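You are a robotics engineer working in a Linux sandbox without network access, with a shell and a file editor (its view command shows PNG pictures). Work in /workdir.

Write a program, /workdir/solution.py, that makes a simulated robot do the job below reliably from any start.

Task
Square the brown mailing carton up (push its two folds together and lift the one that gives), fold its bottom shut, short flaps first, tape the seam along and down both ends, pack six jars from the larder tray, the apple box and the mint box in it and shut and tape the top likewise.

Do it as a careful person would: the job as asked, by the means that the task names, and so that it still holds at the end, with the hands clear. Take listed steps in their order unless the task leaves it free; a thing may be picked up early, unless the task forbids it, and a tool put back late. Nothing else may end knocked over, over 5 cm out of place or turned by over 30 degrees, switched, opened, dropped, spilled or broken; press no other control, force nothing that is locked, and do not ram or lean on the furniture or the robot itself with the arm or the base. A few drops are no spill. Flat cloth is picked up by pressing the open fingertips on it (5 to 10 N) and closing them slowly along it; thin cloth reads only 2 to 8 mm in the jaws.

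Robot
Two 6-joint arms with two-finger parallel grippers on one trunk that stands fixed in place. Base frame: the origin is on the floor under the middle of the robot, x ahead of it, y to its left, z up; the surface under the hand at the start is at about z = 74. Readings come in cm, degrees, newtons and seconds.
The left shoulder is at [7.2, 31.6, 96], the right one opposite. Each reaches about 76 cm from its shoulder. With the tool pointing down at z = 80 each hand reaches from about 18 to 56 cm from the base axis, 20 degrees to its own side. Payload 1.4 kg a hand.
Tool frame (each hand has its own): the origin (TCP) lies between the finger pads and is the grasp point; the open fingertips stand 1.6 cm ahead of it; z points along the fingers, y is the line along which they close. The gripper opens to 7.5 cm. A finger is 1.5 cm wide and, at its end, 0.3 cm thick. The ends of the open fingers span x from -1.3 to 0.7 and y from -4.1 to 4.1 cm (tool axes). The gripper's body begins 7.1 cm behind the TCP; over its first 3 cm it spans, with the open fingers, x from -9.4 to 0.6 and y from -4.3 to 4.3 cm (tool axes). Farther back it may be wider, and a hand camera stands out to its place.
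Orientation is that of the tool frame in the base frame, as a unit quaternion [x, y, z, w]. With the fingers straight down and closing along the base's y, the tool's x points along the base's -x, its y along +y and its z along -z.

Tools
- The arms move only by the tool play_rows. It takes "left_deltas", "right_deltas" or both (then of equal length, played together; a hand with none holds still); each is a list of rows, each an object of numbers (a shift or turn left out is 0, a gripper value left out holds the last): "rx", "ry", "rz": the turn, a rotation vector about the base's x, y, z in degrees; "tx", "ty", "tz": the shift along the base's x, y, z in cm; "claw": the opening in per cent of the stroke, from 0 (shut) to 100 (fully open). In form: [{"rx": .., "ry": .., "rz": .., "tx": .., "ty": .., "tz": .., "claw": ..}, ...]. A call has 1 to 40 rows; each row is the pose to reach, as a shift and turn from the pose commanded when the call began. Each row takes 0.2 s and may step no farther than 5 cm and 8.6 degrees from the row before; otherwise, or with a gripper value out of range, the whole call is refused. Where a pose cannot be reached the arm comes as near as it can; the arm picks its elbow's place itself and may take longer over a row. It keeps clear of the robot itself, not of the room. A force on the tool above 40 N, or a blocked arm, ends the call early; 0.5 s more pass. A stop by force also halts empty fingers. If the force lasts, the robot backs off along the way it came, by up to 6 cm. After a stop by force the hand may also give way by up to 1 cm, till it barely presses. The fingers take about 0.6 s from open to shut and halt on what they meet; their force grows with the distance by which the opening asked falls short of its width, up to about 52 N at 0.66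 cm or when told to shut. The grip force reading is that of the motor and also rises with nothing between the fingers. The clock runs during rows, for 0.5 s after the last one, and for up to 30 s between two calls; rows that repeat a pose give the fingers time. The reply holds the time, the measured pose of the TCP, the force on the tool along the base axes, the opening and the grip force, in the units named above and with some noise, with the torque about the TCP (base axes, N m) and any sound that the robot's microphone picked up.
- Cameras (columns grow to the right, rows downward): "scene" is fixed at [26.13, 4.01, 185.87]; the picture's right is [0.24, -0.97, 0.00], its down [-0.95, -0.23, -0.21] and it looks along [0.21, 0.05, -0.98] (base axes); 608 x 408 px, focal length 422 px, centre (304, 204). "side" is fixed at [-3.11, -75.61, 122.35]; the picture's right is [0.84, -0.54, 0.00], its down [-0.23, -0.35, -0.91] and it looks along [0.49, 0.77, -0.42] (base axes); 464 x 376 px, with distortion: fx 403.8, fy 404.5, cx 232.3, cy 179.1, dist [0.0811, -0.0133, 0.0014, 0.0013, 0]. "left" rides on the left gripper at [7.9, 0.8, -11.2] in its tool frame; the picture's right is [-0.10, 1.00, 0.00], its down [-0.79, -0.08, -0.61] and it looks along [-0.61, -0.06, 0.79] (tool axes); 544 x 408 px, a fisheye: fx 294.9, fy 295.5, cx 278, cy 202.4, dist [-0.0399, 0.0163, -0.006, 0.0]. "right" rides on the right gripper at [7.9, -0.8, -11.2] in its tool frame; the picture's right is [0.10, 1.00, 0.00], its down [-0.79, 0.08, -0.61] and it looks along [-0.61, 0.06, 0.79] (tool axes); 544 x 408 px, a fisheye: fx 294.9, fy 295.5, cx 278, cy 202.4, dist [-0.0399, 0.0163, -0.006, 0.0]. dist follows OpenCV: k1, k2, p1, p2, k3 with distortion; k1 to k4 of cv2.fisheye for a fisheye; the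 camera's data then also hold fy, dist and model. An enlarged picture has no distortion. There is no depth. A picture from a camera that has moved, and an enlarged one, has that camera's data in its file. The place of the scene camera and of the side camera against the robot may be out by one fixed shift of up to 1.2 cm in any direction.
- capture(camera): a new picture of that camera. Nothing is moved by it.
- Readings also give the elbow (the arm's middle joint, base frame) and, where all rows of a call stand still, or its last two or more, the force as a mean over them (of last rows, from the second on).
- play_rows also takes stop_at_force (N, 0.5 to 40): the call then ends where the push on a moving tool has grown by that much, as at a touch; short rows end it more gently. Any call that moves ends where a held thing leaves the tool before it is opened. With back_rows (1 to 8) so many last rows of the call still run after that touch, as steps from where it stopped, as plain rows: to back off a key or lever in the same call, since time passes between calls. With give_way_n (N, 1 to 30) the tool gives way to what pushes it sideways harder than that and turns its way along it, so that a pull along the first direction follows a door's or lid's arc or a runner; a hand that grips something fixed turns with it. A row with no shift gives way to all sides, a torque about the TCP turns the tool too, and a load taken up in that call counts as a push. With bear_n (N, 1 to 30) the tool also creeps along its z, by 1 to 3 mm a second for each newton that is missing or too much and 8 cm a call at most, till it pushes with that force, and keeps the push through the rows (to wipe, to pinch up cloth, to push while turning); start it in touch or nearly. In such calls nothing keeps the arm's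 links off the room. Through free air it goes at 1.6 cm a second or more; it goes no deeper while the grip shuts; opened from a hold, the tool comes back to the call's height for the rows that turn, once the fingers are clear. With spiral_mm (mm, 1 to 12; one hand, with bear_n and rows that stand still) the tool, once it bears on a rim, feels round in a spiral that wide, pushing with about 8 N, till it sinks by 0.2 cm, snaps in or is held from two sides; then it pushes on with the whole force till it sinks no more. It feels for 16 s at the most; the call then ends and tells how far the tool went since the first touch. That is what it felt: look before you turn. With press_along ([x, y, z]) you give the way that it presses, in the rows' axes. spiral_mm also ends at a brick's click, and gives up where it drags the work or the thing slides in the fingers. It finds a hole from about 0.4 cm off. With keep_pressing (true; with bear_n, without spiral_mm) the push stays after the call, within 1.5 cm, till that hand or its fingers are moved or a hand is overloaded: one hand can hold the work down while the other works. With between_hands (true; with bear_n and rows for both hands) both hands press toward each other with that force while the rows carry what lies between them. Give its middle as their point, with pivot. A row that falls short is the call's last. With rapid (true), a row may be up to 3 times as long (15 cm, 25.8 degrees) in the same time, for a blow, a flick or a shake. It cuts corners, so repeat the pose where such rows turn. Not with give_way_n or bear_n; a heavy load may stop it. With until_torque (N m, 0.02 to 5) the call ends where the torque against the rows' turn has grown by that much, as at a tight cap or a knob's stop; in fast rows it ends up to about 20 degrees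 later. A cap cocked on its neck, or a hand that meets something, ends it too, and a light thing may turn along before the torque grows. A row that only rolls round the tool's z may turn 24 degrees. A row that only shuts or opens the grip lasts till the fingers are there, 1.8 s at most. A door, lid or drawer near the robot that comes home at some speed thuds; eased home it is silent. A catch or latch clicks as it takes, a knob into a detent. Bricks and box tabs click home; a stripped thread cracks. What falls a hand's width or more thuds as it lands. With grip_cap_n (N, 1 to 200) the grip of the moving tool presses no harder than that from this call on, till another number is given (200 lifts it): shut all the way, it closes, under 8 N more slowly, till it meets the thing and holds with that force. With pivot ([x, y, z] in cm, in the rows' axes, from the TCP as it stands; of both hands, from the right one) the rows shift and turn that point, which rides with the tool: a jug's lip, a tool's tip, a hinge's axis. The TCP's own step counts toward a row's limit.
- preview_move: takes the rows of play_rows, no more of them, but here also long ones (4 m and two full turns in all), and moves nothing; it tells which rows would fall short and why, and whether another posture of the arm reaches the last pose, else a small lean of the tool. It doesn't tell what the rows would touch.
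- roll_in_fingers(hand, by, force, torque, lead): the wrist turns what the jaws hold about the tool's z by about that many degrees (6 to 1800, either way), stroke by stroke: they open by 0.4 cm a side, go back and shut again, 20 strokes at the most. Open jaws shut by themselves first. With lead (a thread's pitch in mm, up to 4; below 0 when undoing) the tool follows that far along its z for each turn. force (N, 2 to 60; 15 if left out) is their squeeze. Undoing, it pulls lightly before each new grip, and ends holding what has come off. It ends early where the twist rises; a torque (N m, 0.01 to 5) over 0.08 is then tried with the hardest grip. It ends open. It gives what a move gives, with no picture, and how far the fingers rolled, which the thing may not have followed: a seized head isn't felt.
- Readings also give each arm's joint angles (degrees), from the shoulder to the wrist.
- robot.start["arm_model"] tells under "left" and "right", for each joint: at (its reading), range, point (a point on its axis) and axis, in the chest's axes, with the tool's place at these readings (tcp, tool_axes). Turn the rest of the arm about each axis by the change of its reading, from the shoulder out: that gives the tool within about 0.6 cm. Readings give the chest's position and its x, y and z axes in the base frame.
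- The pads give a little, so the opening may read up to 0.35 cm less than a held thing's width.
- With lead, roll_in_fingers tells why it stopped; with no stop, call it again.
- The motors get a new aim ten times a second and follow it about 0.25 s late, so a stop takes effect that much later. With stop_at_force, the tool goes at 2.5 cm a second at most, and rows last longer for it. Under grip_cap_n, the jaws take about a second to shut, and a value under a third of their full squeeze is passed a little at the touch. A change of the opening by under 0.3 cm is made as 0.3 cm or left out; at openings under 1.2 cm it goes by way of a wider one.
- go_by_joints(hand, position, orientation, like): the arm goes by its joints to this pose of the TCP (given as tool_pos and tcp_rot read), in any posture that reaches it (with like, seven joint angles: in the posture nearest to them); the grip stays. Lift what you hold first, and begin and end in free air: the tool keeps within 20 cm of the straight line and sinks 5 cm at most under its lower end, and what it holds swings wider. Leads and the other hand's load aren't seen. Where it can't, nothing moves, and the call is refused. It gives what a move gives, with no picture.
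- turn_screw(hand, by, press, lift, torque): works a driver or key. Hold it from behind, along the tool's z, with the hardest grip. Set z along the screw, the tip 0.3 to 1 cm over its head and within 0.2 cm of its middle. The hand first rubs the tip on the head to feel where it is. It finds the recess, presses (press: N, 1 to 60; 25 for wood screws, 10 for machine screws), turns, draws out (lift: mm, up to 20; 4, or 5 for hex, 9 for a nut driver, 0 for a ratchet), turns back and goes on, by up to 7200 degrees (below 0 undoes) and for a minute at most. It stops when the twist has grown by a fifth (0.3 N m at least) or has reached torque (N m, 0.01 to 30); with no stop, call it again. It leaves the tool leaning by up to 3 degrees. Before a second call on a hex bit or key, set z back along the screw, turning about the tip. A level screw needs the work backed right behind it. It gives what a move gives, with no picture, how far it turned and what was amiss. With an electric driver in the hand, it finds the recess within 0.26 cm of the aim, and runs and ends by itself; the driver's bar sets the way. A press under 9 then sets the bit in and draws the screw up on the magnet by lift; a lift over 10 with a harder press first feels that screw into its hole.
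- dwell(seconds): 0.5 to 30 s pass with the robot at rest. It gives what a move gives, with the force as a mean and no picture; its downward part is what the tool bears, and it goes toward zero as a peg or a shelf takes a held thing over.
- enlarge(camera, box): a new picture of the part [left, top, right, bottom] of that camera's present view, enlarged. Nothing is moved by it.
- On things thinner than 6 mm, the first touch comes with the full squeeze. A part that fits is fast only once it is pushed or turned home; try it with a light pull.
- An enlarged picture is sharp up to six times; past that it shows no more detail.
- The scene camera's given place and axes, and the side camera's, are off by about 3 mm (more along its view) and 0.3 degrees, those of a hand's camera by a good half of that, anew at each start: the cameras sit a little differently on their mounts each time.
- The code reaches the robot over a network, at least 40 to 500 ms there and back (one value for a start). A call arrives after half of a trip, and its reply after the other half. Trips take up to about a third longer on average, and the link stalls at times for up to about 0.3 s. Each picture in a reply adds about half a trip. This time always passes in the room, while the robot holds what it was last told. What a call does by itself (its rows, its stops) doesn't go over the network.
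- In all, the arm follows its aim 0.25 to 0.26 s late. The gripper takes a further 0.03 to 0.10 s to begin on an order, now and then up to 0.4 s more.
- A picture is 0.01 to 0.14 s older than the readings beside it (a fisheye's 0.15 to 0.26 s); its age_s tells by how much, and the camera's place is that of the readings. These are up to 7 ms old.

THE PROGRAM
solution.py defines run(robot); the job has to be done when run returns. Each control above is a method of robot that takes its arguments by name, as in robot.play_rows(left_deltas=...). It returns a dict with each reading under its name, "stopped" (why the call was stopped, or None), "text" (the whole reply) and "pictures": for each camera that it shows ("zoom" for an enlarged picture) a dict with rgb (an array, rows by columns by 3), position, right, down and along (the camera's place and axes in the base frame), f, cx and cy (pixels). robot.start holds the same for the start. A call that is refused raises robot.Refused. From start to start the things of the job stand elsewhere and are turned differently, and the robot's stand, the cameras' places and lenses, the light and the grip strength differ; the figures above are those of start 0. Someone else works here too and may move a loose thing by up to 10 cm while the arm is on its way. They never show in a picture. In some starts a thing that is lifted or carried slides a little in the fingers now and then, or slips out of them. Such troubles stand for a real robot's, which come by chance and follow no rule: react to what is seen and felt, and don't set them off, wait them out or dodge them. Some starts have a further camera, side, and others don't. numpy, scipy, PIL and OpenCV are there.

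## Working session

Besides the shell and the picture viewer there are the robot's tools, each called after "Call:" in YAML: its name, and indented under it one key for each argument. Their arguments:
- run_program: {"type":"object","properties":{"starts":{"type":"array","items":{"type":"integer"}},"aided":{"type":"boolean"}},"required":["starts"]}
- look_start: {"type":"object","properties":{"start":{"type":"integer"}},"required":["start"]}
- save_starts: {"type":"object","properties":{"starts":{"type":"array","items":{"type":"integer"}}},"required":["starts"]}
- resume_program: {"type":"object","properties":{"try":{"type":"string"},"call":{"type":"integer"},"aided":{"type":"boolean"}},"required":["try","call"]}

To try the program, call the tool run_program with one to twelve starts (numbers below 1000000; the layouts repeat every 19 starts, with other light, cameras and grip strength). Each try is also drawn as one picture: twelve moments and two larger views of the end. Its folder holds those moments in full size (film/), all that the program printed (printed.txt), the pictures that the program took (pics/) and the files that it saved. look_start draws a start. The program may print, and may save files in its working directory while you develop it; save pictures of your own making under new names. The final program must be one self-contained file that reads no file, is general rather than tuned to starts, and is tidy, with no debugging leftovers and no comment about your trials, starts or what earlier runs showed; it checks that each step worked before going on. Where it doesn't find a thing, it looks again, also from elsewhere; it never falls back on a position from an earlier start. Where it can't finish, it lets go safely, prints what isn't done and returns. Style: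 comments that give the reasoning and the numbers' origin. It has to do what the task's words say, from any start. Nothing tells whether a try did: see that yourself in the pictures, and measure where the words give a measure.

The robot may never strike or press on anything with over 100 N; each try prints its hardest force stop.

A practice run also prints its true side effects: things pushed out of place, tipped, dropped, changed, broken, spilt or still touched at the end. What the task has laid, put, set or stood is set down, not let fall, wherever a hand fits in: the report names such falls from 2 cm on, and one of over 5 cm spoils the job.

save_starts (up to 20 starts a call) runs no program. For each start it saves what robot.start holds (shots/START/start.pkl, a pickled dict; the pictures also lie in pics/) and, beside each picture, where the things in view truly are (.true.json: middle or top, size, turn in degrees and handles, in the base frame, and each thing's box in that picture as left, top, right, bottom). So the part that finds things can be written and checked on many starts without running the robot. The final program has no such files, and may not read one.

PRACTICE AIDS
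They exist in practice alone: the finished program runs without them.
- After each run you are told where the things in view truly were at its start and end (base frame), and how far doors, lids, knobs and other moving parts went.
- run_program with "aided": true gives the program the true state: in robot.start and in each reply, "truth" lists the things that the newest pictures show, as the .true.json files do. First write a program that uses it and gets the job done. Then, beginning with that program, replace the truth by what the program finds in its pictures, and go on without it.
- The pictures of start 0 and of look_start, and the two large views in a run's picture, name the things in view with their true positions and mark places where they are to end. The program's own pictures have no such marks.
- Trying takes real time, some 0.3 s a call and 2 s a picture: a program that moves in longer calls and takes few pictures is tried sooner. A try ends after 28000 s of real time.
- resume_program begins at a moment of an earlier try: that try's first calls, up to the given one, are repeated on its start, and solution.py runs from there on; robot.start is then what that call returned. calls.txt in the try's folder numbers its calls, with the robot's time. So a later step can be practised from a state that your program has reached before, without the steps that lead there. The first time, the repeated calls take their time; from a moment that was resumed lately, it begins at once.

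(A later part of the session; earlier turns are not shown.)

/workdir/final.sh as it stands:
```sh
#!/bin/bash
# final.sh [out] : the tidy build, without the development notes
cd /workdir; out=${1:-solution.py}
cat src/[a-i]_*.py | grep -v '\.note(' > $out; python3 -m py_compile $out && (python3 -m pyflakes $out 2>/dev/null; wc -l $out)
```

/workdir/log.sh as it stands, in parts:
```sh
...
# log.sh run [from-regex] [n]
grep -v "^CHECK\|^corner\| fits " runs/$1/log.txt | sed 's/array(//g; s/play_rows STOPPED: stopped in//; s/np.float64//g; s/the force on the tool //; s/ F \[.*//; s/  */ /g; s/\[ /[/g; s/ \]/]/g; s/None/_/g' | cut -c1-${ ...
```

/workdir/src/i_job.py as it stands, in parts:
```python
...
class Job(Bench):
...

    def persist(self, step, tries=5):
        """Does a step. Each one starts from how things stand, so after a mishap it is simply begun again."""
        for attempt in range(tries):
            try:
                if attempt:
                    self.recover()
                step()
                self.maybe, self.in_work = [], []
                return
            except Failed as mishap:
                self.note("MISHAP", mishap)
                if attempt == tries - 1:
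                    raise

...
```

```bash
cd /workdir && cp final_0910.py solution.py; for d in $(ls -d runs/* | tail -2); do echo == $d; sed 's/  */ /g; s/array(//g; s/np.float64//g' $d/log.txt | cut -c1-130; done
```

```text
== runs/099_start234
RESUME ((0.04), -90, '090_start234', 5)
===== 6 tape the bottom call 136 t 0
[138] 314s fits tape gun [(0.79, [32.1, -48.9, 76.9]), (0.6, [35.0, -46.9, 76.9])]
[138] 314s search tape gun fisheye moved [-0. -0.7] up [0. 0. 1.] 
[144] 327s C S at (40.4 -8.2 128) moved [-0. 0.9 0. ] 0 s 30/0.32 A [90, 90, 90, 90] sk 0 
[145] 327s hub [ 0. -0.08 0.08] 0.48
[146] 331s roller (-13.55, -4.5) [ 0.1 0.14 -0.26]
 [147] | heard: rip
[147] 333s roller (-12.55, -3.2) [-0.51 -0.26 0.09]
 [148] | heard: rip
[148] 334s roller (-12.55, -0.9) [-0.7 -0.07 -0.06]
[149] 338s roller (-10.2, 1.7) [ 0.04 0.24 -0.44]
 [150] | heard: rip
[150] 339s roller (-10.2, 1.2) [-0.17 -0.28 0.25]
 [151] | heard: rip, rip
[151] 342s roller (-3, 1.2) [ 0.31 -0.04 0.26]
 [156] | heard: rip
[156] 351s roller (4, 1.2) [ 0.17 -0.19 0.33]
 [157] | heard: rip, rip
[157] 353s roller (10.1, 1.2) [ 0.24 -0.15 0.21]
[158] 357s roller (13.1, -1.3) [-0.21 0.05 0.17]
 [159] | heard: rip
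[159] 358s roller (12.55, -1.3) [ 0.59 -0.36 0.03]
 [160] | heard: rip
[160] 360s roller (12.55, -3.4) [ 0.56 -0.43 0.27]
 [161] | heard: rip
[161] 361s roller (12.55, -4.5) [ 0.51 -0.42 0.03]
[162] 362s roller (12.55, -4.5) [ 0.54 -0.29 0. ]
 [163] | heard: snap
[163] 364s roller (12.55, -4.5) [ 0.31 -0.04 -0.08]
[163] 364s strip True 1.0
[164] 366s roller (16.0, -4.5) [-0.12 0.18 -0.02]
[168] 377s roller (-6, 8) [ 0.09 0.09 -0.23]
[175] 392s C ST at (40.7 -8.5 131) moved [-0.4 0. 0. ] 3 s 31/0.26 A [90, 90, 90, 90] sk 0 
CHECKPOINT 6 call 176 time 396.1
DONE up to 6
== runs/100_start237
RESUME ((0.05), -90, '090_start237', 5)
===== 6 tape the bottom call 152 t 0
[154] 328s fits tape gun [(0.8, [38.2, -42.5, 76.9]), (0.6, [39.9, -39.0, 76.9])]
[154] 328s search tape gun fisheye moved [-0.5 -0.7] up [0. 0. 1.] 
[160] 343s C S at (45.6 -12.0 132) moved [-0.3 0.5 0. ] 0 s 27/0.23 A [90, 90, 90, 90] sk 0 
[161] 343s hub [0.08 0.11 0.08] 0.45
[162] 346s roller (-13.55, -4.5) [ 0.29 0.06 -0.13]
 [163] | heard: rip
[163] 348s roller (-12.55, -3.2) [-1.24 -0.39 0.02]
 [164] | heard: rip
[164] 350s roller (-12.55, -0.9) [-0.94 -0.31 0.07]
 [165] | heard: rip
[165] 352s roller (-10.2, 1.7) [ 0.21 -0.01 -0.17]
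 [166] | heard: rip
[166] 354s roller (-10.2, 1.2) [-0.01 -0.06 0.04]
 [167] | heard: rip
[167] 357s roller (-3, 1.2) [0.65 0.04 0.04]
 [172] | heard: rip, rip
[172] 365s roller (4, 1.2) [ 0.66 -0.01 -0.02]
 [173] | heard: rip, rip
[173] 368s roller (10.1, 1.2) [ 0.39 -0.37 0.24]
[174] 371s roller (13.1, -1.3) [0.08 0.08 0.1 ]
 [175] | heard: rip
[175] 372s roller (12.55, -1.3) [ 0.76 -0.44 0.19]
 [176] | heard: rip
[176] 374s roller (12.55, -3.4) [ 0.6 -0.57 0.2 ]
 [177] | heard: rip
[177] 375s roller (12.55, -4.5) [ 0.67 -0.46 0.07]
[178] 377s roller (12.55, -4.5) [ 0.69 -0.32 0.04]
 [179] | heard: snap
[179] 378s roller (12.55, -4.5) [ 0.5 -0.09 -0.02]
[179] 378s strip True 1.0
[180] 380s roller (16.0, -4.5) [0.17 0.21 0. ]
[184] 391s roller (-6, 8) [0.38 0.2 0.09]
[191] 406s C ST at (45.8 -12.1 134) moved [-0.1 -0.1 0. ] 2 s 34/0.23 A [90, 90, 90, 90] sk 0 
CHECKPOINT 6 call 192 time 409.4
DONE up to 6
```

```bash
cd /workdir && sed -i 's/def persist(self, step, tries=5)/def persist(self, step, tries=7)/' src/i_job.py && ./final.sh && cp solution.py final_1240.py && diff final_0910.py solution.py; awk 'length>140' solution.py | wc -l
```

```text
2769 solution.py
2565c2565,2566
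<             # The tape now holds the flaps; the left hand makes way and holds the carton by its corner.
---
>             # The tape now holds the flaps; the left hand makes way and holds the carton by its corner. The roller's 6 N
>             # on the near end would swing the empty carton round that corner unless it bears about three times as much.
2570c2571
<             rig.move(left=corner, push=-15 * EZ, rows=3)
---
>             rig.move(left=corner, push=-20 * EZ, rows=3)
2732c2733
<     def persist(self, step, tries=5):
---
>     def persist(self, step, tries=7):
5
```

Call:
run_program:
  starts: [254,255,256,257,258,259,260,261,262,263,264,265]

```text
start 254: the program ran to its end; ended at 951 s after 458 calls; force stops 0; side effects: none; picture: runs/101_start254/film.png
truly, at the start (base frame, cm): brown mailing carton middle [39.5, 2.5, 74.2], turned -101.0 degrees; jar middle [44.5, 22.3, 77.7], turned -99.0 degrees; brown mailing carton inside top [35.4, 3.3, 81.8], turned -101.0 degrees; jar middle [52.4, 22.3, 77.7], turned -81.0 degrees; jar middle [36.6, 22.3, 77.7], turned -90.0 degrees; jar middle [44.5, 30.7, 77.7], turned -81.0 degrees; jar middle [52.4, 30.7, 77.7], turned -90.0 degrees; jar middle [36.6, 30.7, 77.7], turned -99.0 degrees; apple box middle [39.7, -48.3, 77.6], turned -72.0 degrees; mint box middle [51.7, -48.5, 77.6], turned -102.0 degrees; brown mailing carton back bottom flap middle [28.2, -10.6, 75.1], turned to 0.0 degrees (shut 90.0, open 0.0); brown mailing carton right bottom flap middle [27.9, -14.1, 74.4], turned to -0.0 degrees (shut 90.0, open 0.0); brown mailing carton back wall middle [36.7, -12.2, 75.1], turned to 178.0 degrees (shut 90.0, open 0.0); brown mailing carton front bottom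 flap middle [31.0, 4.1, 74.2], turned to 0.0 degrees (shut 90.0, open 0.0); brown mailing carton left bottom flap middle [32.1, 7.5, 74.8], turned to 0.0 degrees (shut 90.0, open 0.0); brown mailing carton left wall middle [40.2, 5.9, 74.8], turned to 2.0 degrees (shut 90.0, open 0.0)
truly, at the end (base frame, cm): brown mailing carton middle [47.1, 3.2, 79.0], turned -49.0 degrees; jar middle [34.9, -1.4, 78.0], turned -47.0 degrees; brown mailing carton inside top [41.2, -1.8, 74.8], turned -49.0 degrees; jar middle [35.5, 4.1, 78.0], turned -151.0 degrees; jar middle [41.7, 4.3, 78.0], turned -175.0 degrees; jar middle [41.0, -1.2, 77.6], turned -142.0 degrees; jar middle [46.0, 0.2, 77.8], turned 161.0 degrees; jar middle [38.8, -5.8, 77.6], turned -80.0 degrees; apple box middle [48.5, -6.1, 78.3], turned 135.0 degrees; mint box middle [43.1, -10.0, 78.3], turned -100.0 degrees; red tape gun middle [46.4, -34.5, 76.9], turned -7.0 degrees; larder tray middle [44.5, 26.5, 74.7], turned -90.0 degrees; brown mailing carton back wall middle [35.7, -7.1, 79.0], turned to 91.9 degrees (shut 90.0, open 0.0); brown mailing carton back top flap middle [38.6, -4.6, 83.8], turned to 90.3 degrees (shut 90.0, open 0.0); brown mailing carton left wall middle [34.1, 6.5, 79.0], turned to 88.1 degrees (shut 90.0, open 0.0); brown mailing carton right top flap middle [46.1, -7.6, 83.4], turned to 90.0 degrees (shut 90.0, open 0.0)
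truly, parts that move: brown mailing carton back bottom flap turns from 90 (shut) to 0 (open) degrees: 0 at the start, -11.5 to 90.3 on the way, 90 at the end; brown mailing carton right bottom flap turns from 90 (shut) to 0 (open) degrees: -0 at the start, -0 to 107.6 on the way, 89.7 at the end; brown mailing carton back wall turns from 90 (shut) to 0 (open) degrees: 178 at the start, 45 to 178 on the way, 91.9 at the end; brown mailing carton front bottom flap turns from 90 (shut) to 0 (open) degrees: 0 at the start, -1.4 to 90.3 on the way, 90 at the end; brown mailing carton left bottom flap turns from 90 (shut) to 0 (open) degrees: 0 at the start, 0 to 107.1 on the way, 89.7 at the end; brown mailing carton left wall turns from 90 (shut) to 0 (open) degrees: 2 at the start, 2 to 103.1 on the way, 88.1 at the end; brown mailing carton back top flap turns from 90 (shut) to 0 (open) degrees: 0 at the start, -1.4 to 90.3 on the way, 90.3 at the end; brown mailing carton right top flap turns from 90 (shut) to 0 (open) degrees: -0 at the start, -0 to 101 on the way, 90 at the end
Done: the carton is packed and taped.

start 255: the program ran to its end; ended at 955 s after 451 calls; force stops 0; side effects: none; picture: runs/101_start255/film.png
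truly, at the start (base frame, cm): brown mailing carton middle [35.2, 3.1, 74.2], turned -93.0 degrees; jar middle [31.6, 30.7, 77.7], turned -99.0 degrees; brown mailing carton inside top [31.0, 3.3, 81.8], turned -93.0 degrees; jar middle [39.5, 22.3, 77.7], turned -99.0 degrees; jar middle [47.4, 30.7, 77.7], turned -90.0 degrees; jar middle [31.6, 22.3, 77.7], turned -90.0 degrees; jar middle [39.5, 30.7, 77.7], turned -81.0 degrees; jar middle [47.4, 22.3, 77.7], turned -81.0 degrees; apple box middle [36.4, -50.4, 77.6], turned -95.0 degrees; mint box middle [47.8, -47.3, 77.6], turned -88.0 degrees; brown mailing carton back bottom flap middle [25.7, -11.4, 75.1], turned to 0.0 degrees (shut 90.0, open 0.0); brown mailing carton front bottom flap middle [26.5, 3.6, 74.2], turned to 0.0 degrees (shut 90.0, open 0.0); larder tray middle [39.5, 26.5, 74.7], turned -90.0 degrees; brown mailing carton left bottom flap middle [27.1, 7.1, 74.8], turned to 0.0 degrees (shut 90.0, open 0.0); brown mailing carton back wall middle [34.3, -11.9, 75.1], turned to 178.0 degrees (shut 90.0, open 0.0); brown mailing carton right bottom flap middle [25.8, -14.9, 74.4], turned to -0.0 degrees (shut 90.0, open 0.0)
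truly, at the end (base frame, cm): brown mailing carton middle [45.4, 3.0, 79.0], turned -47.0 degrees; jar middle [33.8, -3.1, 78.0], turned -38.0 degrees; brown mailing carton inside top [39.8, -2.2, 74.8], turned -47.0 degrees; jar middle [34.1, 2.8, 78.0], turned -155.0 degrees; jar middle [40.6, 3.6, 78.0], turned 167.0 degrees; jar middle [39.8, -1.7, 77.6], turned -121.0 degrees; jar middle [45.0, -0.4, 77.9], turned 143.0 degrees; jar middle [38.0, -6.9, 77.8], turned -42.0 degrees; apple box middle [47.0, -6.1, 78.3], turned -43.0 degrees; mint box middle [42.0, -9.8, 78.3], turned -98.0 degrees; red tape gun middle [41.0, -29.5, 76.9], turned -3.0 degrees; larder tray middle [39.5, 26.5, 74.7], turned -90.0 degrees; brown mailing carton back wall middle [34.6, -7.9, 79.0], turned to 92.4 degrees (shut 90.0, open 0.0); brown mailing carton back top flap middle [37.4, -5.3, 83.8], turned to 90.3 degrees (shut 90.0, open 0.0); brown mailing carton left wall middle [32.4, 5.8, 79.0], turned to 87.6 degrees (shut 90.0, open 0.0); brown mailing carton right top flap middle [44.9, -7.9, 83.4], turned to 90.0 degrees (shut 90.0, open 0.0)
truly, parts that move: brown mailing carton back bottom flap turns from 90 (shut) to 0 (open) degrees: 0 at the start, -11.9 to 90.3 on the way, 90 at the end; brown mailing carton front bottom flap turns from 90 (shut) to 0 (open) degrees: 0 at the start, -1.5 to 90.3 on the way, 90 at the end; brown mailing carton left bottom flap turns from 90 (shut) to 0 (open) degrees: 0 at the start, 0 to 104 on the way, 89.7 at the end; brown mailing carton back wall turns from 90 (shut) to 0 (open) degrees: 178 at the start, 45 to 178 on the way, 92.4 at the end; brown mailing carton right bottom flap turns from 90 (shut) to 0 (open) degrees: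 -0 at the start, -0 to 107.1 on the way, 89.7 at the end; brown mailing carton right top flap turns from 90 (shut) to 0 (open) degrees: -0 at the start, -0 to 100.7 on the way, 90 at the end; brown mailing carton right wall turns from 90 (shut) to 0 (open) degrees: 2 at the start, 2 to 135 on the way, 87.6 at the end; brown mailing carton back top flap turns from 90 (shut) to 0 (open) degrees: 0 at the start, -1.9 to 90.3 on the way, 90.3 at the end
Done: the carton is packed and taped.

start 256: the program ran to its end; ended at 756 s after 338 calls; force stops 0; side effects: none; picture: runs/101_start256/film.png
truly, at the start (base frame, cm): brown mailing carton middle [52.1, 8.1, 74.2], turned -113.0 degrees; jar middle [59.5, 35.7, 77.7], turned -81.0 degrees; brown mailing carton inside top [48.2, 9.7, 81.8], turned -113.0 degrees; jar middle [67.4, 27.3, 77.7], turned -81.0 degrees; jar middle [67.4, 35.7, 77.7], turned -90.0 degrees; jar middle [51.6, 27.3, 77.7], turned -90.0 degrees; jar middle [51.6, 35.7, 77.7], turned -99.0 degrees; jar middle [59.5, 27.3, 77.7], turned -99.0 degrees; apple box middle [52.4, -44.8, 77.6], turned -84.0 degrees; mint box middle [67.8, -44.9, 77.6], turned -117.0 degrees; brown mailing carton right bottom flap middle [37.3, -5.8, 74.4], turned to -0.0 degrees (shut 90.0, open 0.0); brown mailing carton back bottom flap middle [38.3, -2.4, 75.1], turned to 0.0 degrees (shut 90.0, open 0.0); brown mailing carton left bottom flap middle [45.8, 14.5, 74.8], turned to 0.0 degrees (shut 90.0, open 0.0); brown mailing carton back wall middle [46.3, -5.7, 75.1], turned to 178.0 degrees (shut 90.0, open 0.0); brown mailing carton front bottom flap middle [44.1, 11.4, 74.2], turned to 0.0 degrees (shut 90.0, open 0.0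); brown mailing carton left wall middle [53.4, 11.3, 74.8], turned to 2.0 degrees (shut 90.0, open 0.0)
truly, at the end (base frame, cm): brown mailing carton middle [48.4, 5.2, 79.0], turned -50.0 degrees; jar middle [36.3, 0.5, 78.0], turned -20.0 degrees; brown mailing carton inside top [42.5, 0.3, 74.8], turned -50.0 degrees; jar middle [37.6, 5.7, 78.0], turned -106.0 degrees; jar middle [67.4, 35.7, 77.7], turned -90.0 degrees; jar middle [59.5, 35.7, 77.7], turned -81.0 degrees; jar middle [59.5, 27.3, 77.7], turned -99.0 degrees; apple box middle [52.4, -44.8, 77.6], turned -84.0 degrees; mint box middle [67.8, -44.9, 77.6], turned -117.0 degrees; jar middle [67.4, 27.3, 77.7], turned -81.0 degrees; brown mailing carton left top flap middle [35.6, 8.6, 87.2], turned to 0.5 degrees (shut 90.0, open 0.0); brown mailing carton back top flap middle [37.1, -5.0, 87.6], turned to 1.1 degrees (shut 90.0, open 0.0); brown mailing carton left wall middle [35.6, 8.7, 79.0], turned to 87.4 degrees (shut 90.0, open 0.0); brown mailing carton right top flap middle [49.9, -8.5, 87.2], turned to -0.0 degrees (shut 90.0, open 0.0); larder tray middle [59.5, 31.5, 74.7], turned -90.0 degrees; brown mailing carton back wall middle [37.0, -5.1, 79.0], turned to 92.6 degrees (shut 90.0, open 0.0)
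truly, parts that move: brown mailing carton right bottom flap turns from 90 (shut) to 0 (open) degrees: -0 at the start, -0 to 105.1 on the way, 89.9 at the end; brown mailing carton back bottom flap turns from 90 (shut) to 0 (open) degrees: 0 at the start, -10.5 to 90.3 on the way, 90.2 at the end; brown mailing carton left bottom flap turns from 90 (shut) to 0 (open) degrees: 0 at the start, 0 to 99.1 on the way, 89.9 at the end; brown mailing carton back wall turns from 90 (shut) to 0 (open) degrees: 178 at the start, 45 to 178 on the way, 92.6 at the end; brown mailing carton front bottom flap turns from 90 (shut) to 0 (open) degrees: 0 at the start, -0.5 to 90.3 on the way, 90.2 at the end; brown mailing carton left wall turns from 90 (shut) to 0 (open) degrees: 2 at the start, 2 to 135 on the way, 87.4 at the end; brown mailing carton right top flap turns from 90 (shut) to 0 (open) degrees: -0 at the start, -0 to -0 on the way, -0 at the end; brown mailing carton right wall turns from 90 (shut) to 0 (open) degrees: 2 at the start, 2 to 92 on the way, 87.4 at the end
Not done: pack jar 2, pack jar 3, pack jar 4, pack jar 5, pack jar 6, pack the apple box, pack the mint box, fold the top shut, tape the top, put the tape gun back (the jar 1 is out of reach).

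start 257: the program ran to its end; ended at 1057 s after 452 calls; force stops 0; side effects: none; picture: runs/101_start257/film.png
truly, at the start (base frame, cm): brown mailing carton middle [37.1, 5.1, 74.2], turned -98.0 degrees; jar middle [36.6, 27.3, 77.7], turned -90.0 degrees; brown mailing carton inside top [32.9, 5.7, 81.8], turned -98.0 degrees; jar middle [52.4, 35.7, 77.7], turned -90.0 degrees; jar middle [36.6, 35.7, 77.7], turned -99.0 degrees; jar middle [52.4, 27.3, 77.7], turned -81.0 degrees; jar middle [44.5, 35.7, 77.7], turned -81.0 degrees; jar middle [44.5, 27.3, 77.7], turned -99.0 degrees; apple box middle [38.1, -44.0, 77.6], turned -94.0 degrees; mint box middle [54.6, -44.8, 77.6], turned -81.0 degrees; brown mailing carton back bottom flap middle [26.4, -8.5, 75.1], turned to 0.0 degrees (shut 90.0, open 0.0); brown mailing carton back wall middle [34.9, -9.7, 75.1], turned to 178.0 degrees (shut 90.0, open 0.0); brown mailing carton front bottom flap middle [28.5, 6.3, 74.2], turned to 0.0 degrees (shut 90.0, open 0.0); brown mailing carton left bottom flap middle [29.4, 9.8, 74.8], turned to 0.0 degrees (shut 90.0, open 0.0); brown mailing carton left wall middle [37.6, 8.6, 74.8], turned to 2.0 degrees (shut 90.0, open 0.0); brown mailing carton back top flap middle [43.5, -10.9, 75.1], turned to 0.0 degrees (shut 90.0, open 0.0)
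truly, at the end (base frame, cm): brown mailing carton middle [46.3, 3.7, 79.0], turned -46.0 degrees; jar middle [34.7, -1.5, 78.0], turned -35.0 degrees; brown mailing carton inside top [40.8, -1.7, 74.8], turned -46.0 degrees; jar middle [34.8, 3.5, 78.0], turned -154.0 degrees; jar middle [40.9, 4.2, 78.0], turned -170.0 degrees; jar middle [40.5, -1.2, 77.6], turned -141.0 degrees; jar middle [45.4, 0.1, 77.9], turned 100.0 degrees; jar middle [38.7, -5.9, 77.8], turned 3.0 degrees; apple box middle [48.2, -5.5, 78.3], turned -42.0 degrees; mint box middle [43.2, -9.8, 78.3], turned -96.0 degrees; larder tray middle [44.5, 31.5, 74.7], turned -90.0 degrees; red tape gun middle [48.3, -27.4, 76.9], turned -11.0 degrees; brown mailing carton back wall middle [35.8, -7.5, 79.0], turned to 92.6 degrees (shut 90.0, open 0.0); brown mailing carton back top flap middle [38.5, -4.8, 83.8], turned to 90.3 degrees (shut 90.0, open 0.0); brown mailing carton right top flap middle [46.1, -7.3, 83.4], turned to 90.0 degrees (shut 90.0, open 0.0); brown mailing carton left wall middle [33.2, 6.1, 79.0], turned to 87.4 degrees (shut 90.0, open 0.0)
truly, parts that move: brown mailing carton back bottom flap turns from 90 (shut) to 0 (open) degrees: 0 at the start, -11.6 to 90.3 on the way, 90 at the end; brown mailing carton back wall turns from 90 (shut) to 0 (open) degrees: 178 at the start, 45 to 178 on the way, 92.6 at the end; brown mailing carton front bottom flap turns from 90 (shut) to 0 (open) degrees: 0 at the start, 0 to 90.3 on the way, 90 at the end; brown mailing carton left bottom flap turns from 90 (shut) to 0 (open) degrees: 0 at the start, 0 to 103.4 on the way, 89.7 at the end; brown mailing carton left wall turns from 90 (shut) to 0 (open) degrees: 2 at the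 start, 2 to 102.1 on the way, 87.4 at the end; brown mailing carton back top flap turns from 90 (shut) to 0 (open) degrees: 0 at the start, -1.3 to 90.3 on the way, 90.3 at the end; brown mailing carton right top flap turns from 90 (shut) to 0 (open) degrees: -0 at the start, -0 to 100.8 on the way, 90 at the end; brown mailing carton right wall turns from 90 (shut) to 0 (open) degrees: 2 at the start, 2 to 135 on the way, 87.4 at the end
Done: the carton is packed and taped.

start 258: the program ran to its end; ended at 918 s after 455 calls; force stops 0; side effects: none; picture: runs/101_start258/film.png
truly, at the start (base frame, cm): brown mailing carton middle [38.7, 4.3, 74.2], turned -87.0 degrees; jar middle [52.4, 22.3, 77.7], turned -81.0 degrees; brown mailing carton inside top [34.5, 4.1, 81.8], turned -87.0 degrees; jar middle [36.6, 22.3, 77.7], turned -90.0 degrees; jar middle [52.4, 30.7, 77.7], turned -90.0 degrees; jar middle [44.5, 30.7, 77.7], turned -81.0 degrees; jar middle [36.6, 30.7, 77.7], turned -99.0 degrees; jar middle [44.5, 22.3, 77.7], turned -99.0 degrees; apple box middle [40.7, -49.7, 77.6], turned -75.0 degrees; mint box middle [50.8, -50.4, 77.6], turned -96.0 degrees; brown mailing carton back bottom flap middle [30.8, -11.1, 75.1], turned to 0.0 degrees (shut 90.0, open 0.0); brown mailing carton right bottom flap middle [31.4, -14.6, 74.4], turned to -0.0 degrees (shut 90.0, open 0.0); brown mailing carton back wall middle [39.5, -10.7, 75.1], turned to 178.0 degrees (shut 90.0, open 0.0); brown mailing carton front bottom flap middle [30.0, 3.9, 74.2], turned to 0.0 degrees (shut 90.0, open 0.0); brown mailing carton left bottom flap middle [30.3, 7.4, 74.8], turned to 0.0 degrees (shut 90.0, open 0.0); brown mailing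 carton right wall middle [39.7, -14.2, 74.4], turned to 2.0 degrees (shut 90.0, open 0.0)
truly, at the end (base frame, cm): brown mailing carton middle [44.6, 6.1, 79.0], turned -43.0 degrees; jar middle [33.1, 0.0, 78.0], turned -39.0 degrees; brown mailing carton inside top [39.3, 0.5, 74.8], turned -43.0 degrees; jar middle [32.8, 5.3, 78.0], turned -148.0 degrees; jar middle [39.3, 6.3, 78.0], turned -139.0 degrees; jar middle [39.3, 1.1, 77.6], turned -140.0 degrees; jar middle [44.0, 2.7, 77.9], turned -147.0 degrees; jar middle [37.7, -3.7, 77.8], turned -103.0 degrees; apple box middle [46.9, -2.8, 78.3], turned 141.0 degrees; mint box middle [42.0, -7.3, 78.3], turned -93.0 degrees; red tape gun middle [46.1, -33.6, 76.9], turned -8.0 degrees; larder tray middle [44.5, 26.5, 74.7], turned -90.0 degrees; brown mailing carton left wall middle [31.4, 7.8, 79.0], turned to 87.4 degrees (shut 90.0, open 0.0); brown mailing carton left top flap middle [34.3, 5.4, 83.4], turned to 90.0 degrees (shut 90.0, open 0.0); brown mailing carton back wall middle [34.6, -5.6, 79.0], turned to 92.6 degrees (shut 90.0, open 0.0); brown mailing carton back top flap middle [37.2, -2.8, 83.8], turned to 90.3 degrees (shut 90.0, open 0.0)
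truly, parts that move: brown mailing carton back bottom flap turns from 90 (shut) to 0 (open) degrees: 0 at the start, -11.8 to 90.3 on the way, 90 at the end; brown mailing carton right bottom flap turns from 90 (shut) to 0 (open) degrees: -0 at the start, -0 to 106.1 on the way, 89.7 at the end; brown mailing carton back wall turns from 90 (shut) to 0 (open) degrees: 178 at the start, 45 to 178 on the way, 92.6 at the end; brown mailing carton front bottom flap turns from 90 (shut) to 0 (open) degrees: 0 at the start, -1.4 to 90.3 on the way, 90 at the end; brown mailing carton left bottom flap turns from 90 (shut) to 0 (open) degrees: 0 at the start, 0 to 98.8 on the way, 89.7 at the end; brown mailing carton right wall turns from 90 (shut) to 0 (open) degrees: 2 at the start, 2 to 135 on the way, 87.4 at the end; brown mailing carton right top flap turns from 90 (shut) to 0 (open) degrees: -0 at the start, -0 to 100.7 on the way, 90 at the end; brown mailing carton back top flap turns from 90 (shut) to 0 (open) degrees: 0 at the start, -1.5 to 90.3 on the way, 90.3 at the end
Done: the carton is packed and taped.

start 259: the program ran to its end; ended at 1156 s after 528 calls; force stops 1, the hardest at 40 N; side effects: none; picture: runs/101_start259/film.png
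truly, at the start (base frame, cm): brown mailing carton middle [39.3, 5.3, 74.2], turned -110.0 degrees; jar middle [52.4, 40.7, 77.7], turned -90.0 degrees; brown mailing carton inside top [35.3, 6.7, 81.9], turned -110.0 degrees; jar middle [44.5, 32.3, 77.7], turned -99.0 degrees; jar middle [44.5, 40.7, 77.7], turned -81.0 degrees; jar middle [52.4, 32.3, 77.7], turned -81.0 degrees; jar middle [36.6, 40.7, 77.7], turned -99.0 degrees; jar middle [36.6, 32.3, 77.7], turned -90.0 degrees; apple box middle [38.8, -41.8, 77.6], turned -91.0 degrees; mint box middle [50.1, -40.0, 77.6], turned -107.0 degrees; red tape gun middle [48.2, -21.0, 76.9], turned 3.0 degrees; brown mailing carton right wall middle [33.0, -12.2, 74.4], turned to 2.0 degrees (shut 90.0, open 0.0); larder tray middle [44.5, 36.5, 74.7], turned -90.0 degrees; brown mailing carton back top flap middle [42.3, -11.8, 75.1], turned to 0.4 degrees (shut 90.0, open 0.0); brown mailing carton right bottom flap middle [25.3, -9.4, 74.4], turned to -0.0 degrees (shut 90.0, open 0.0); brown mailing carton back wall middle [34.2, -8.9, 75.1], turned to 178.0 degrees (shut 90.0, open 0.0)
truly, at the end (base frame, cm): brown mailing carton middle [45.5, 3.9, 79.0], turned -45.0 degrees; jar middle [34.0, -2.4, 78.0], turned -51.0 degrees; brown mailing carton inside top [40.1, -1.5, 74.8], turned -45.0 degrees; jar middle [34.1, 3.3, 78.0], turned -145.0 degrees; jar middle [40.4, 4.3, 78.0], turned -172.0 degrees; jar middle [39.9, -1.3, 77.6], turned -137.0 degrees; jar middle [44.8, 0.3, 77.9], turned -170.0 degrees; jar middle [38.2, -6.3, 77.8], turned 19.0 degrees; apple box middle [47.5, -5.1, 78.3], turned -41.0 degrees; mint box middle [42.5, -9.7, 78.3], turned -95.0 degrees; larder tray middle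 [44.5, 36.5, 74.7], turned -90.0 degrees; red tape gun middle [47.9, -20.6, 76.9], turned 3.0 degrees; brown mailing carton left wall middle [32.3, 6.2, 79.0], turned to 88.2 degrees (shut 90.0, open 0.0); brown mailing carton back wall middle [35.0, -7.3, 79.0], turned to 91.8 degrees (shut 90.0, open 0.0); brown mailing carton left top flap middle [35.1, 3.6, 83.4], turned to 90.0 degrees (shut 90.0, open 0.0); brown mailing carton back top flap middle [37.7, -4.6, 83.8], turned to 90.3 degrees (shut 90.0, open 0.0)
truly, parts that move: brown mailing carton right wall turns from 90 (shut) to 0 (open) degrees: 2 at the start, 2 to 135 on the way, 88.2 at the end; brown mailing carton back top flap turns from 90 (shut) to 0 (open) degrees: 0.4 at the start, -1.4 to 90.3 on the way, 90.3 at the end; brown mailing carton right bottom flap turns from 90 (shut) to 0 (open) degrees: -0 at the start, -0 to 107.5 on the way, 89.7 at the end; brown mailing carton back wall turns from 90 (shut) to 0 (open) degrees: 178 at the start, 45 to 178 on the way, 91.8 at the end; brown mailing carton left bottom flap turns from 90 (shut) to 0 (open) degrees: 0 at the start, 0 to 102.8 on the way, 89.7 at the end; brown mailing carton left wall turns from 90 (shut) to 0 (open) degrees: 2 at the start, 2 to 103.3 on the way, 88.2 at the end; brown mailing carton left top flap turns from 90 (shut) to 0 (open) degrees: 0 at the start, 0 to 99.9 on the way, 90 at the end; brown mailing carton front top flap turns from 90 (shut) to 0 (open) degrees: 0 at the start, -11.5 to 90.4 on the way, 90.3 at the end
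Done: the carton is packed and taped.

start 260: the program ran to its end; ended at 1077 s after 461 calls; force stops 0; side effects: none; picture: runs/101_start260/film.png
truly, at the start (base frame, cm): brown mailing carton middle [43.8, 6.1, 74.2], turned -67.0 degrees; jar middle [49.5, 32.3, 77.7], turned -99.0 degrees; brown mailing carton inside top [39.9, 4.4, 81.9], turned -67.0 degrees; jar middle [41.6, 32.3, 77.7], turned -90.0 degrees; jar middle [57.4, 32.3, 77.7], turned -81.0 degrees; jar middle [41.6, 40.7, 77.7], turned -99.0 degrees; jar middle [57.4, 40.7, 77.7], turned -90.0 degrees; jar middle [49.5, 40.7, 77.7], turned -81.0 degrees; apple box middle [44.9, -39.4, 77.6], turned -81.0 degrees; mint box middle [57.8, -40.6, 77.6], turned -71.0 degrees; brown mailing carton left bottom flap middle [34.8, 6.1, 74.8], turned to 0.0 degrees (shut 90.0, open 0.0); brown mailing carton front bottom flap middle [35.8, 2.7, 74.2], turned to 0.0 degrees (shut 90.0, open 0.0); brown mailing carton back bottom flap middle [41.7, -11.1, 75.1], turned to 0.3 degrees (shut 90.0, open 0.0); brown mailing carton left wall middle [42.4, 9.3, 74.8], turned to 2.0 degrees (shut 90.0, open 0.0); brown mailing carton right bottom flap middle [43.4, -14.1, 74.4], turned to -0.0 degrees (shut 90.0, open 0.0); brown mailing carton back wall middle [49.6, -7.7, 75.1], turned to 178.0 degrees (shut 90.0, open 0.0)
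truly, at the end (base frame, cm): brown mailing carton middle [46.6, 3.8, 79.0], turned -49.0 degrees; jar middle [34.6, -0.6, 78.0], turned -38.0 degrees; brown mailing carton inside top [40.8, -1.2, 74.8], turned -49.0 degrees; jar middle [35.0, 4.7, 78.0], turned -159.0 degrees; jar middle [41.4, 4.8, 78.0], turned -118.0 degrees; jar middle [40.4, -0.4, 77.6], turned -124.0 degrees; jar middle [45.3, 0.4, 77.8], turned -113.0 degrees; jar middle [38.5, -5.0, 77.6], turned 60.0 degrees; apple box middle [47.8, -5.3, 78.3], turned -46.0 degrees; mint box middle [42.5, -9.2, 78.3], turned -100.0 degrees; larder tray middle [49.5, 36.5, 74.7], turned -90.0 degrees; brown mailing carton back wall middle [35.2, -6.5, 79.0], turned to 91.6 degrees (shut 90.0, open 0.0); red tape gun middle [54.5, -23.1, 76.9], turned -8.0 degrees; brown mailing carton back top flap middle [38.1, -4.0, 83.8], turned to 90.3 degrees (shut 90.0, open 0.0); brown mailing carton right top flap middle [45.7, -7.0, 83.4], turned to 90.0 degrees (shut 90.0, open 0.0); brown mailing carton left wall middle [33.6, 7.1, 79.0], turned to 88.4 degrees (shut 90.0, open 0.0)
truly, parts that move: brown mailing carton left bottom flap turns from 90 (shut) to 0 (open) degrees: 0 at the start, 0 to 106.9 on the way, 89.7 at the end; brown mailing carton front bottom flap turns from 90 (shut) to 0 (open) degrees: 0 at the start, -0.3 to 90.3 on the way, 90 at the end; brown mailing carton back bottom flap turns from 90 (shut) to 0 (open) degrees: 0.3 at the start, -11.9 to 90.3 on the way, 90 at the end; brown mailing carton left wall turns from 90 (shut) to 0 (open) degrees: 2 at the start, 2 to 135 on the way, 88.4 at the end; brown mailing carton right bottom flap turns from 90 (shut) to 0 (open) degrees: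 -0 at the start, -0 to 110.8 on the way, 89.7 at the end; brown mailing carton back wall turns from 90 (shut) to 0 (open) degrees: 178 at the start, 45 to 178 on the way, 91.6 at the end; brown mailing carton left top flap turns from 90 (shut) to 0 (open) degrees: 0 at the start, -0.7 to 101.4 on the way, 90 at the end; brown mailing carton right wall turns from 90 (shut) to 0 (open) degrees: 2 at the start, 2 to 92.2 on the way, 88.4 at the end
Done: the carton is packed and taped.

start 261: the program ran to its end; ended at 979 s after 502 calls; force stops 1, the hardest at 40 N; side effects: none; picture: runs/101_start261/film.png
truly, at the start (base frame, cm): jar middle [49.5, 45.7, 77.7], turned -81.0 degrees; brown mailing carton inside top [43.8, 17.5, 81.8], turned -90.0 degrees; jar middle [41.6, 37.3, 77.7], turned -90.0 degrees; jar middle [49.5, 37.3, 77.7], turned -99.0 degrees; jar middle [57.4, 45.7, 77.7], turned -90.0 degrees; jar middle [57.4, 37.3, 77.7], turned -81.0 degrees; jar middle [41.6, 45.7, 77.7], turned -99.0 degrees; apple box middle [45.5, -33.0, 77.6], turned -90.0 degrees; mint box middle [56.5, -33.0, 77.6], turned -90.0 degrees; brown mailing carton back bottom flap middle [39.4, 2.5, 75.1], turned to 0.0 degrees (shut 90.0, open 0.0); brown mailing carton right bottom flap middle [39.8, -1.0, 74.4], turned to -0.0 degrees (shut 90.0, open 0.0); brown mailing carton back wall middle [48.1, 2.5, 75.1], turned to 178.0 degrees (shut 90.0, open 0.0); brown mailing carton front bottom flap middle [39.4, 17.5, 74.2], turned to 0.0 degrees (shut 90.0, open 0.0); brown mailing carton right wall middle [48.0, -1.0, 74.4], turned to 2.0 degrees (shut 90.0, open 0.0); brown mailing carton left bottom flap middle [39.8, 21.0, 74.8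], turned to 0.0 degrees (shut 90.0, open 0.0); brown mailing carton left wall middle [48.1, 21.0, 74.8], turned to 2.0 degrees (shut 90.0, open 0.0)
truly, at the end (base frame, cm): brown mailing carton middle [46.8, 2.2, 79.0], turned -50.0 degrees; jar middle [34.6, -1.9, 78.0], turned -40.0 degrees; brown mailing carton inside top [40.8, -2.7, 74.8], turned -50.0 degrees; jar middle [35.5, 3.1, 78.0], turned -159.0 degrees; jar middle [41.9, 3.5, 78.0], turned -99.0 degrees; jar middle [40.7, -2.0, 77.6], turned -142.0 degrees; jar middle [45.6, -1.2, 77.9], turned 133.0 degrees; jar middle [38.4, -6.4, 77.6], turned 53.0 degrees; apple box middle [48.0, -7.2, 78.3], turned -47.0 degrees; mint box middle [42.6, -10.7, 78.3], turned -101.0 degrees; larder tray middle [49.5, 41.5, 74.7], turned -90.0 degrees; brown mailing carton back wall middle [35.3, -8.0, 79.0], turned to 92.3 degrees (shut 90.0, open 0.0); brown mailing carton back top flap middle [38.2, -5.6, 83.8], turned to 90.3 degrees (shut 90.0, open 0.0); brown mailing carton right top flap middle [45.6, -8.7, 83.4], turned to 90.0 degrees (shut 90.0, open 0.0); brown mailing carton right wall middle [48.1, -11.5, 79.0], turned to 87.7 degrees (shut 90.0, open 0.0); brown mailing carton left wall middle [33.9, 5.7, 79.0], turned to 87.7 degrees (shut 90.0, open 0.0)
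truly, parts that move: brown mailing carton back bottom flap turns from 90 (shut) to 0 (open) degrees: 0 at the start, -11.5 to 90.3 on the way, 90 at the end; brown mailing carton right bottom flap turns from 90 (shut) to 0 (open) degrees: -0 at the start, -0 to 107.4 on the way, 89.7 at the end; brown mailing carton back wall turns from 90 (shut) to 0 (open) degrees: 178 at the start, 45 to 178 on the way, 92.3 at the end; brown mailing carton front bottom flap turns from 90 (shut) to 0 (open) degrees: 0 at the start, -1.4 to 90.3 on the way, 90 at the end; brown mailing carton right wall turns from 90 (shut) to 0 (open) degrees: 2 at the start, 2 to 135 on the way, 87.7 at the end; brown mailing carton left bottom flap turns from 90 (shut) to 0 (open) degrees: 0 at the start, 0 to 102.1 on the way, 89.7 at the end; brown mailing carton left wall turns from 90 (shut) to 0 (open) degrees: 2 at the start, 2 to 96.8 on the way, 87.7 at the end; brown mailing carton left top flap turns from 90 (shut) to 0 (open) degrees: 0 at the start, 0 to 96.4 on the way, 90 at the end
Done: the carton is packed and taped.

start 262: the program ran to its end; ended at 977 s after 475 calls; force stops 0; side effects: none; picture: runs/101_start262/film.png
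truly, at the start (base frame, cm): brown mailing carton middle [43.5, 17.1, 74.2], turned -88.0 degrees; jar middle [49.5, 37.3, 77.7], turned -99.0 degrees; brown mailing carton inside top [39.2, 17.0, 81.8], turned -88.0 degrees; jar middle [57.4, 45.7, 77.7], turned -90.0 degrees; jar middle [41.6, 37.3, 77.7], turned -90.0 degrees; jar middle [49.5, 45.7, 77.7], turned -81.0 degrees; jar middle [41.6, 45.7, 77.7], turned -99.0 degrees; jar middle [57.4, 37.3, 77.7], turned -81.0 degrees; apple box middle [47.4, -34.6, 77.6], turned -64.0 degrees; mint box middle [56.5, -35.3, 77.6], turned -87.0 degrees; brown mailing carton back bottom flap middle [35.2, 1.9, 75.1], turned to 0.0 degrees (shut 90.0, open 0.0); brown mailing carton right bottom flap middle [35.7, -1.6, 74.4], turned to -0.0 degrees (shut 90.0, open 0.0); brown mailing carton back wall middle [43.9, 2.2, 75.1], turned to 178.0 degrees (shut 90.0, open 0.0); brown mailing carton right wall middle [44.0, -1.4, 74.4], turned to 2.0 degrees (shut 90.0, open 0.0); brown mailing carton front bottom flap middle [34.8, 16.9, 74.2], turned to 0.0 degrees (shut 90.0, open 0.0); brown mailing carton left bottom flap middle [35.1, 20.4, 74.8], turned to 0.0 degrees (shut 90.0, open 0.0)
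truly, at the end (base frame, cm): brown mailing carton middle [46.2, 7.1, 79.0], turned -42.0 degrees; jar middle [34.8, 1.4, 78.0], turned -31.0 degrees; brown mailing carton inside top [41.0, 1.5, 74.8], turned -42.0 degrees; jar middle [34.4, 6.6, 78.0], turned -151.0 degrees; jar middle [40.9, 7.7, 78.0], turned -98.0 degrees; jar middle [41.0, 2.1, 77.6], turned -135.0 degrees; jar middle [45.6, 4.0, 77.8], turned 140.0 degrees; jar middle [39.0, -2.6, 77.8], turned -149.0 degrees; apple box middle [48.3, -1.6, 78.3], turned -39.0 degrees; mint box middle [43.6, -6.2, 78.3], turned -93.0 degrees; larder tray middle [49.5, 41.5, 74.7], turned -90.0 degrees; brown mailing carton left wall middle [32.7, 9.0, 79.0], turned to 90.0 degrees (shut 90.0, open 0.0); brown mailing carton left top flap middle [35.5, 6.4, 83.4], turned to 90.0 degrees (shut 90.0, open 0.0); brown mailing carton back wall middle [35.8, -4.2, 79.0], turned to 90.0 degrees (shut 90.0, open 0.0); brown mailing carton back top flap middle [38.4, -1.4, 83.8], turned to 90.3 degrees (shut 90.0, open 0.0); red tape gun middle [54.0, -16.8, 76.9], turned 5.0 degrees
truly, parts that move: brown mailing carton back bottom flap turns from 90 (shut) to 0 (open) degrees: 0 at the start, -12.1 to 90.3 on the way, 90 at the end; brown mailing carton right bottom flap turns from 90 (shut) to 0 (open) degrees: -0 at the start, -0 to 107.5 on the way, 89.7 at the end; brown mailing carton back wall turns from 90 (shut) to 0 (open) degrees: 178 at the start, 45 to 178 on the way, 90 at the end; brown mailing carton right wall turns from 90 (shut) to 0 (open) degrees: 2 at the start, 2 to 135 on the way, 90 at the end; brown mailing carton front bottom flap turns from 90 (shut) to 0 (open) degrees: 0 at the start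, 0 to 90.3 on the way, 90 at the end; brown mailing carton left bottom flap turns from 90 (shut) to 0 (open) degrees: 0 at the start, 0 to 99.2 on the way, 89.7 at the end; brown mailing carton left wall turns from 90 (shut) to 0 (open) degrees: 2 at the start, 2 to 100.9 on the way, 90 at the end; brown mailing carton left top flap turns from 90 (shut) to 0 (open) degrees: 0 at the start, -0.4 to 100.2 on the way, 90 at the end
Done: the carton is packed and taped.

start 263: the program ran to its end; ended at 921 s after 440 calls; force stops 0; side effects: none; picture: runs/101_start263/film.png
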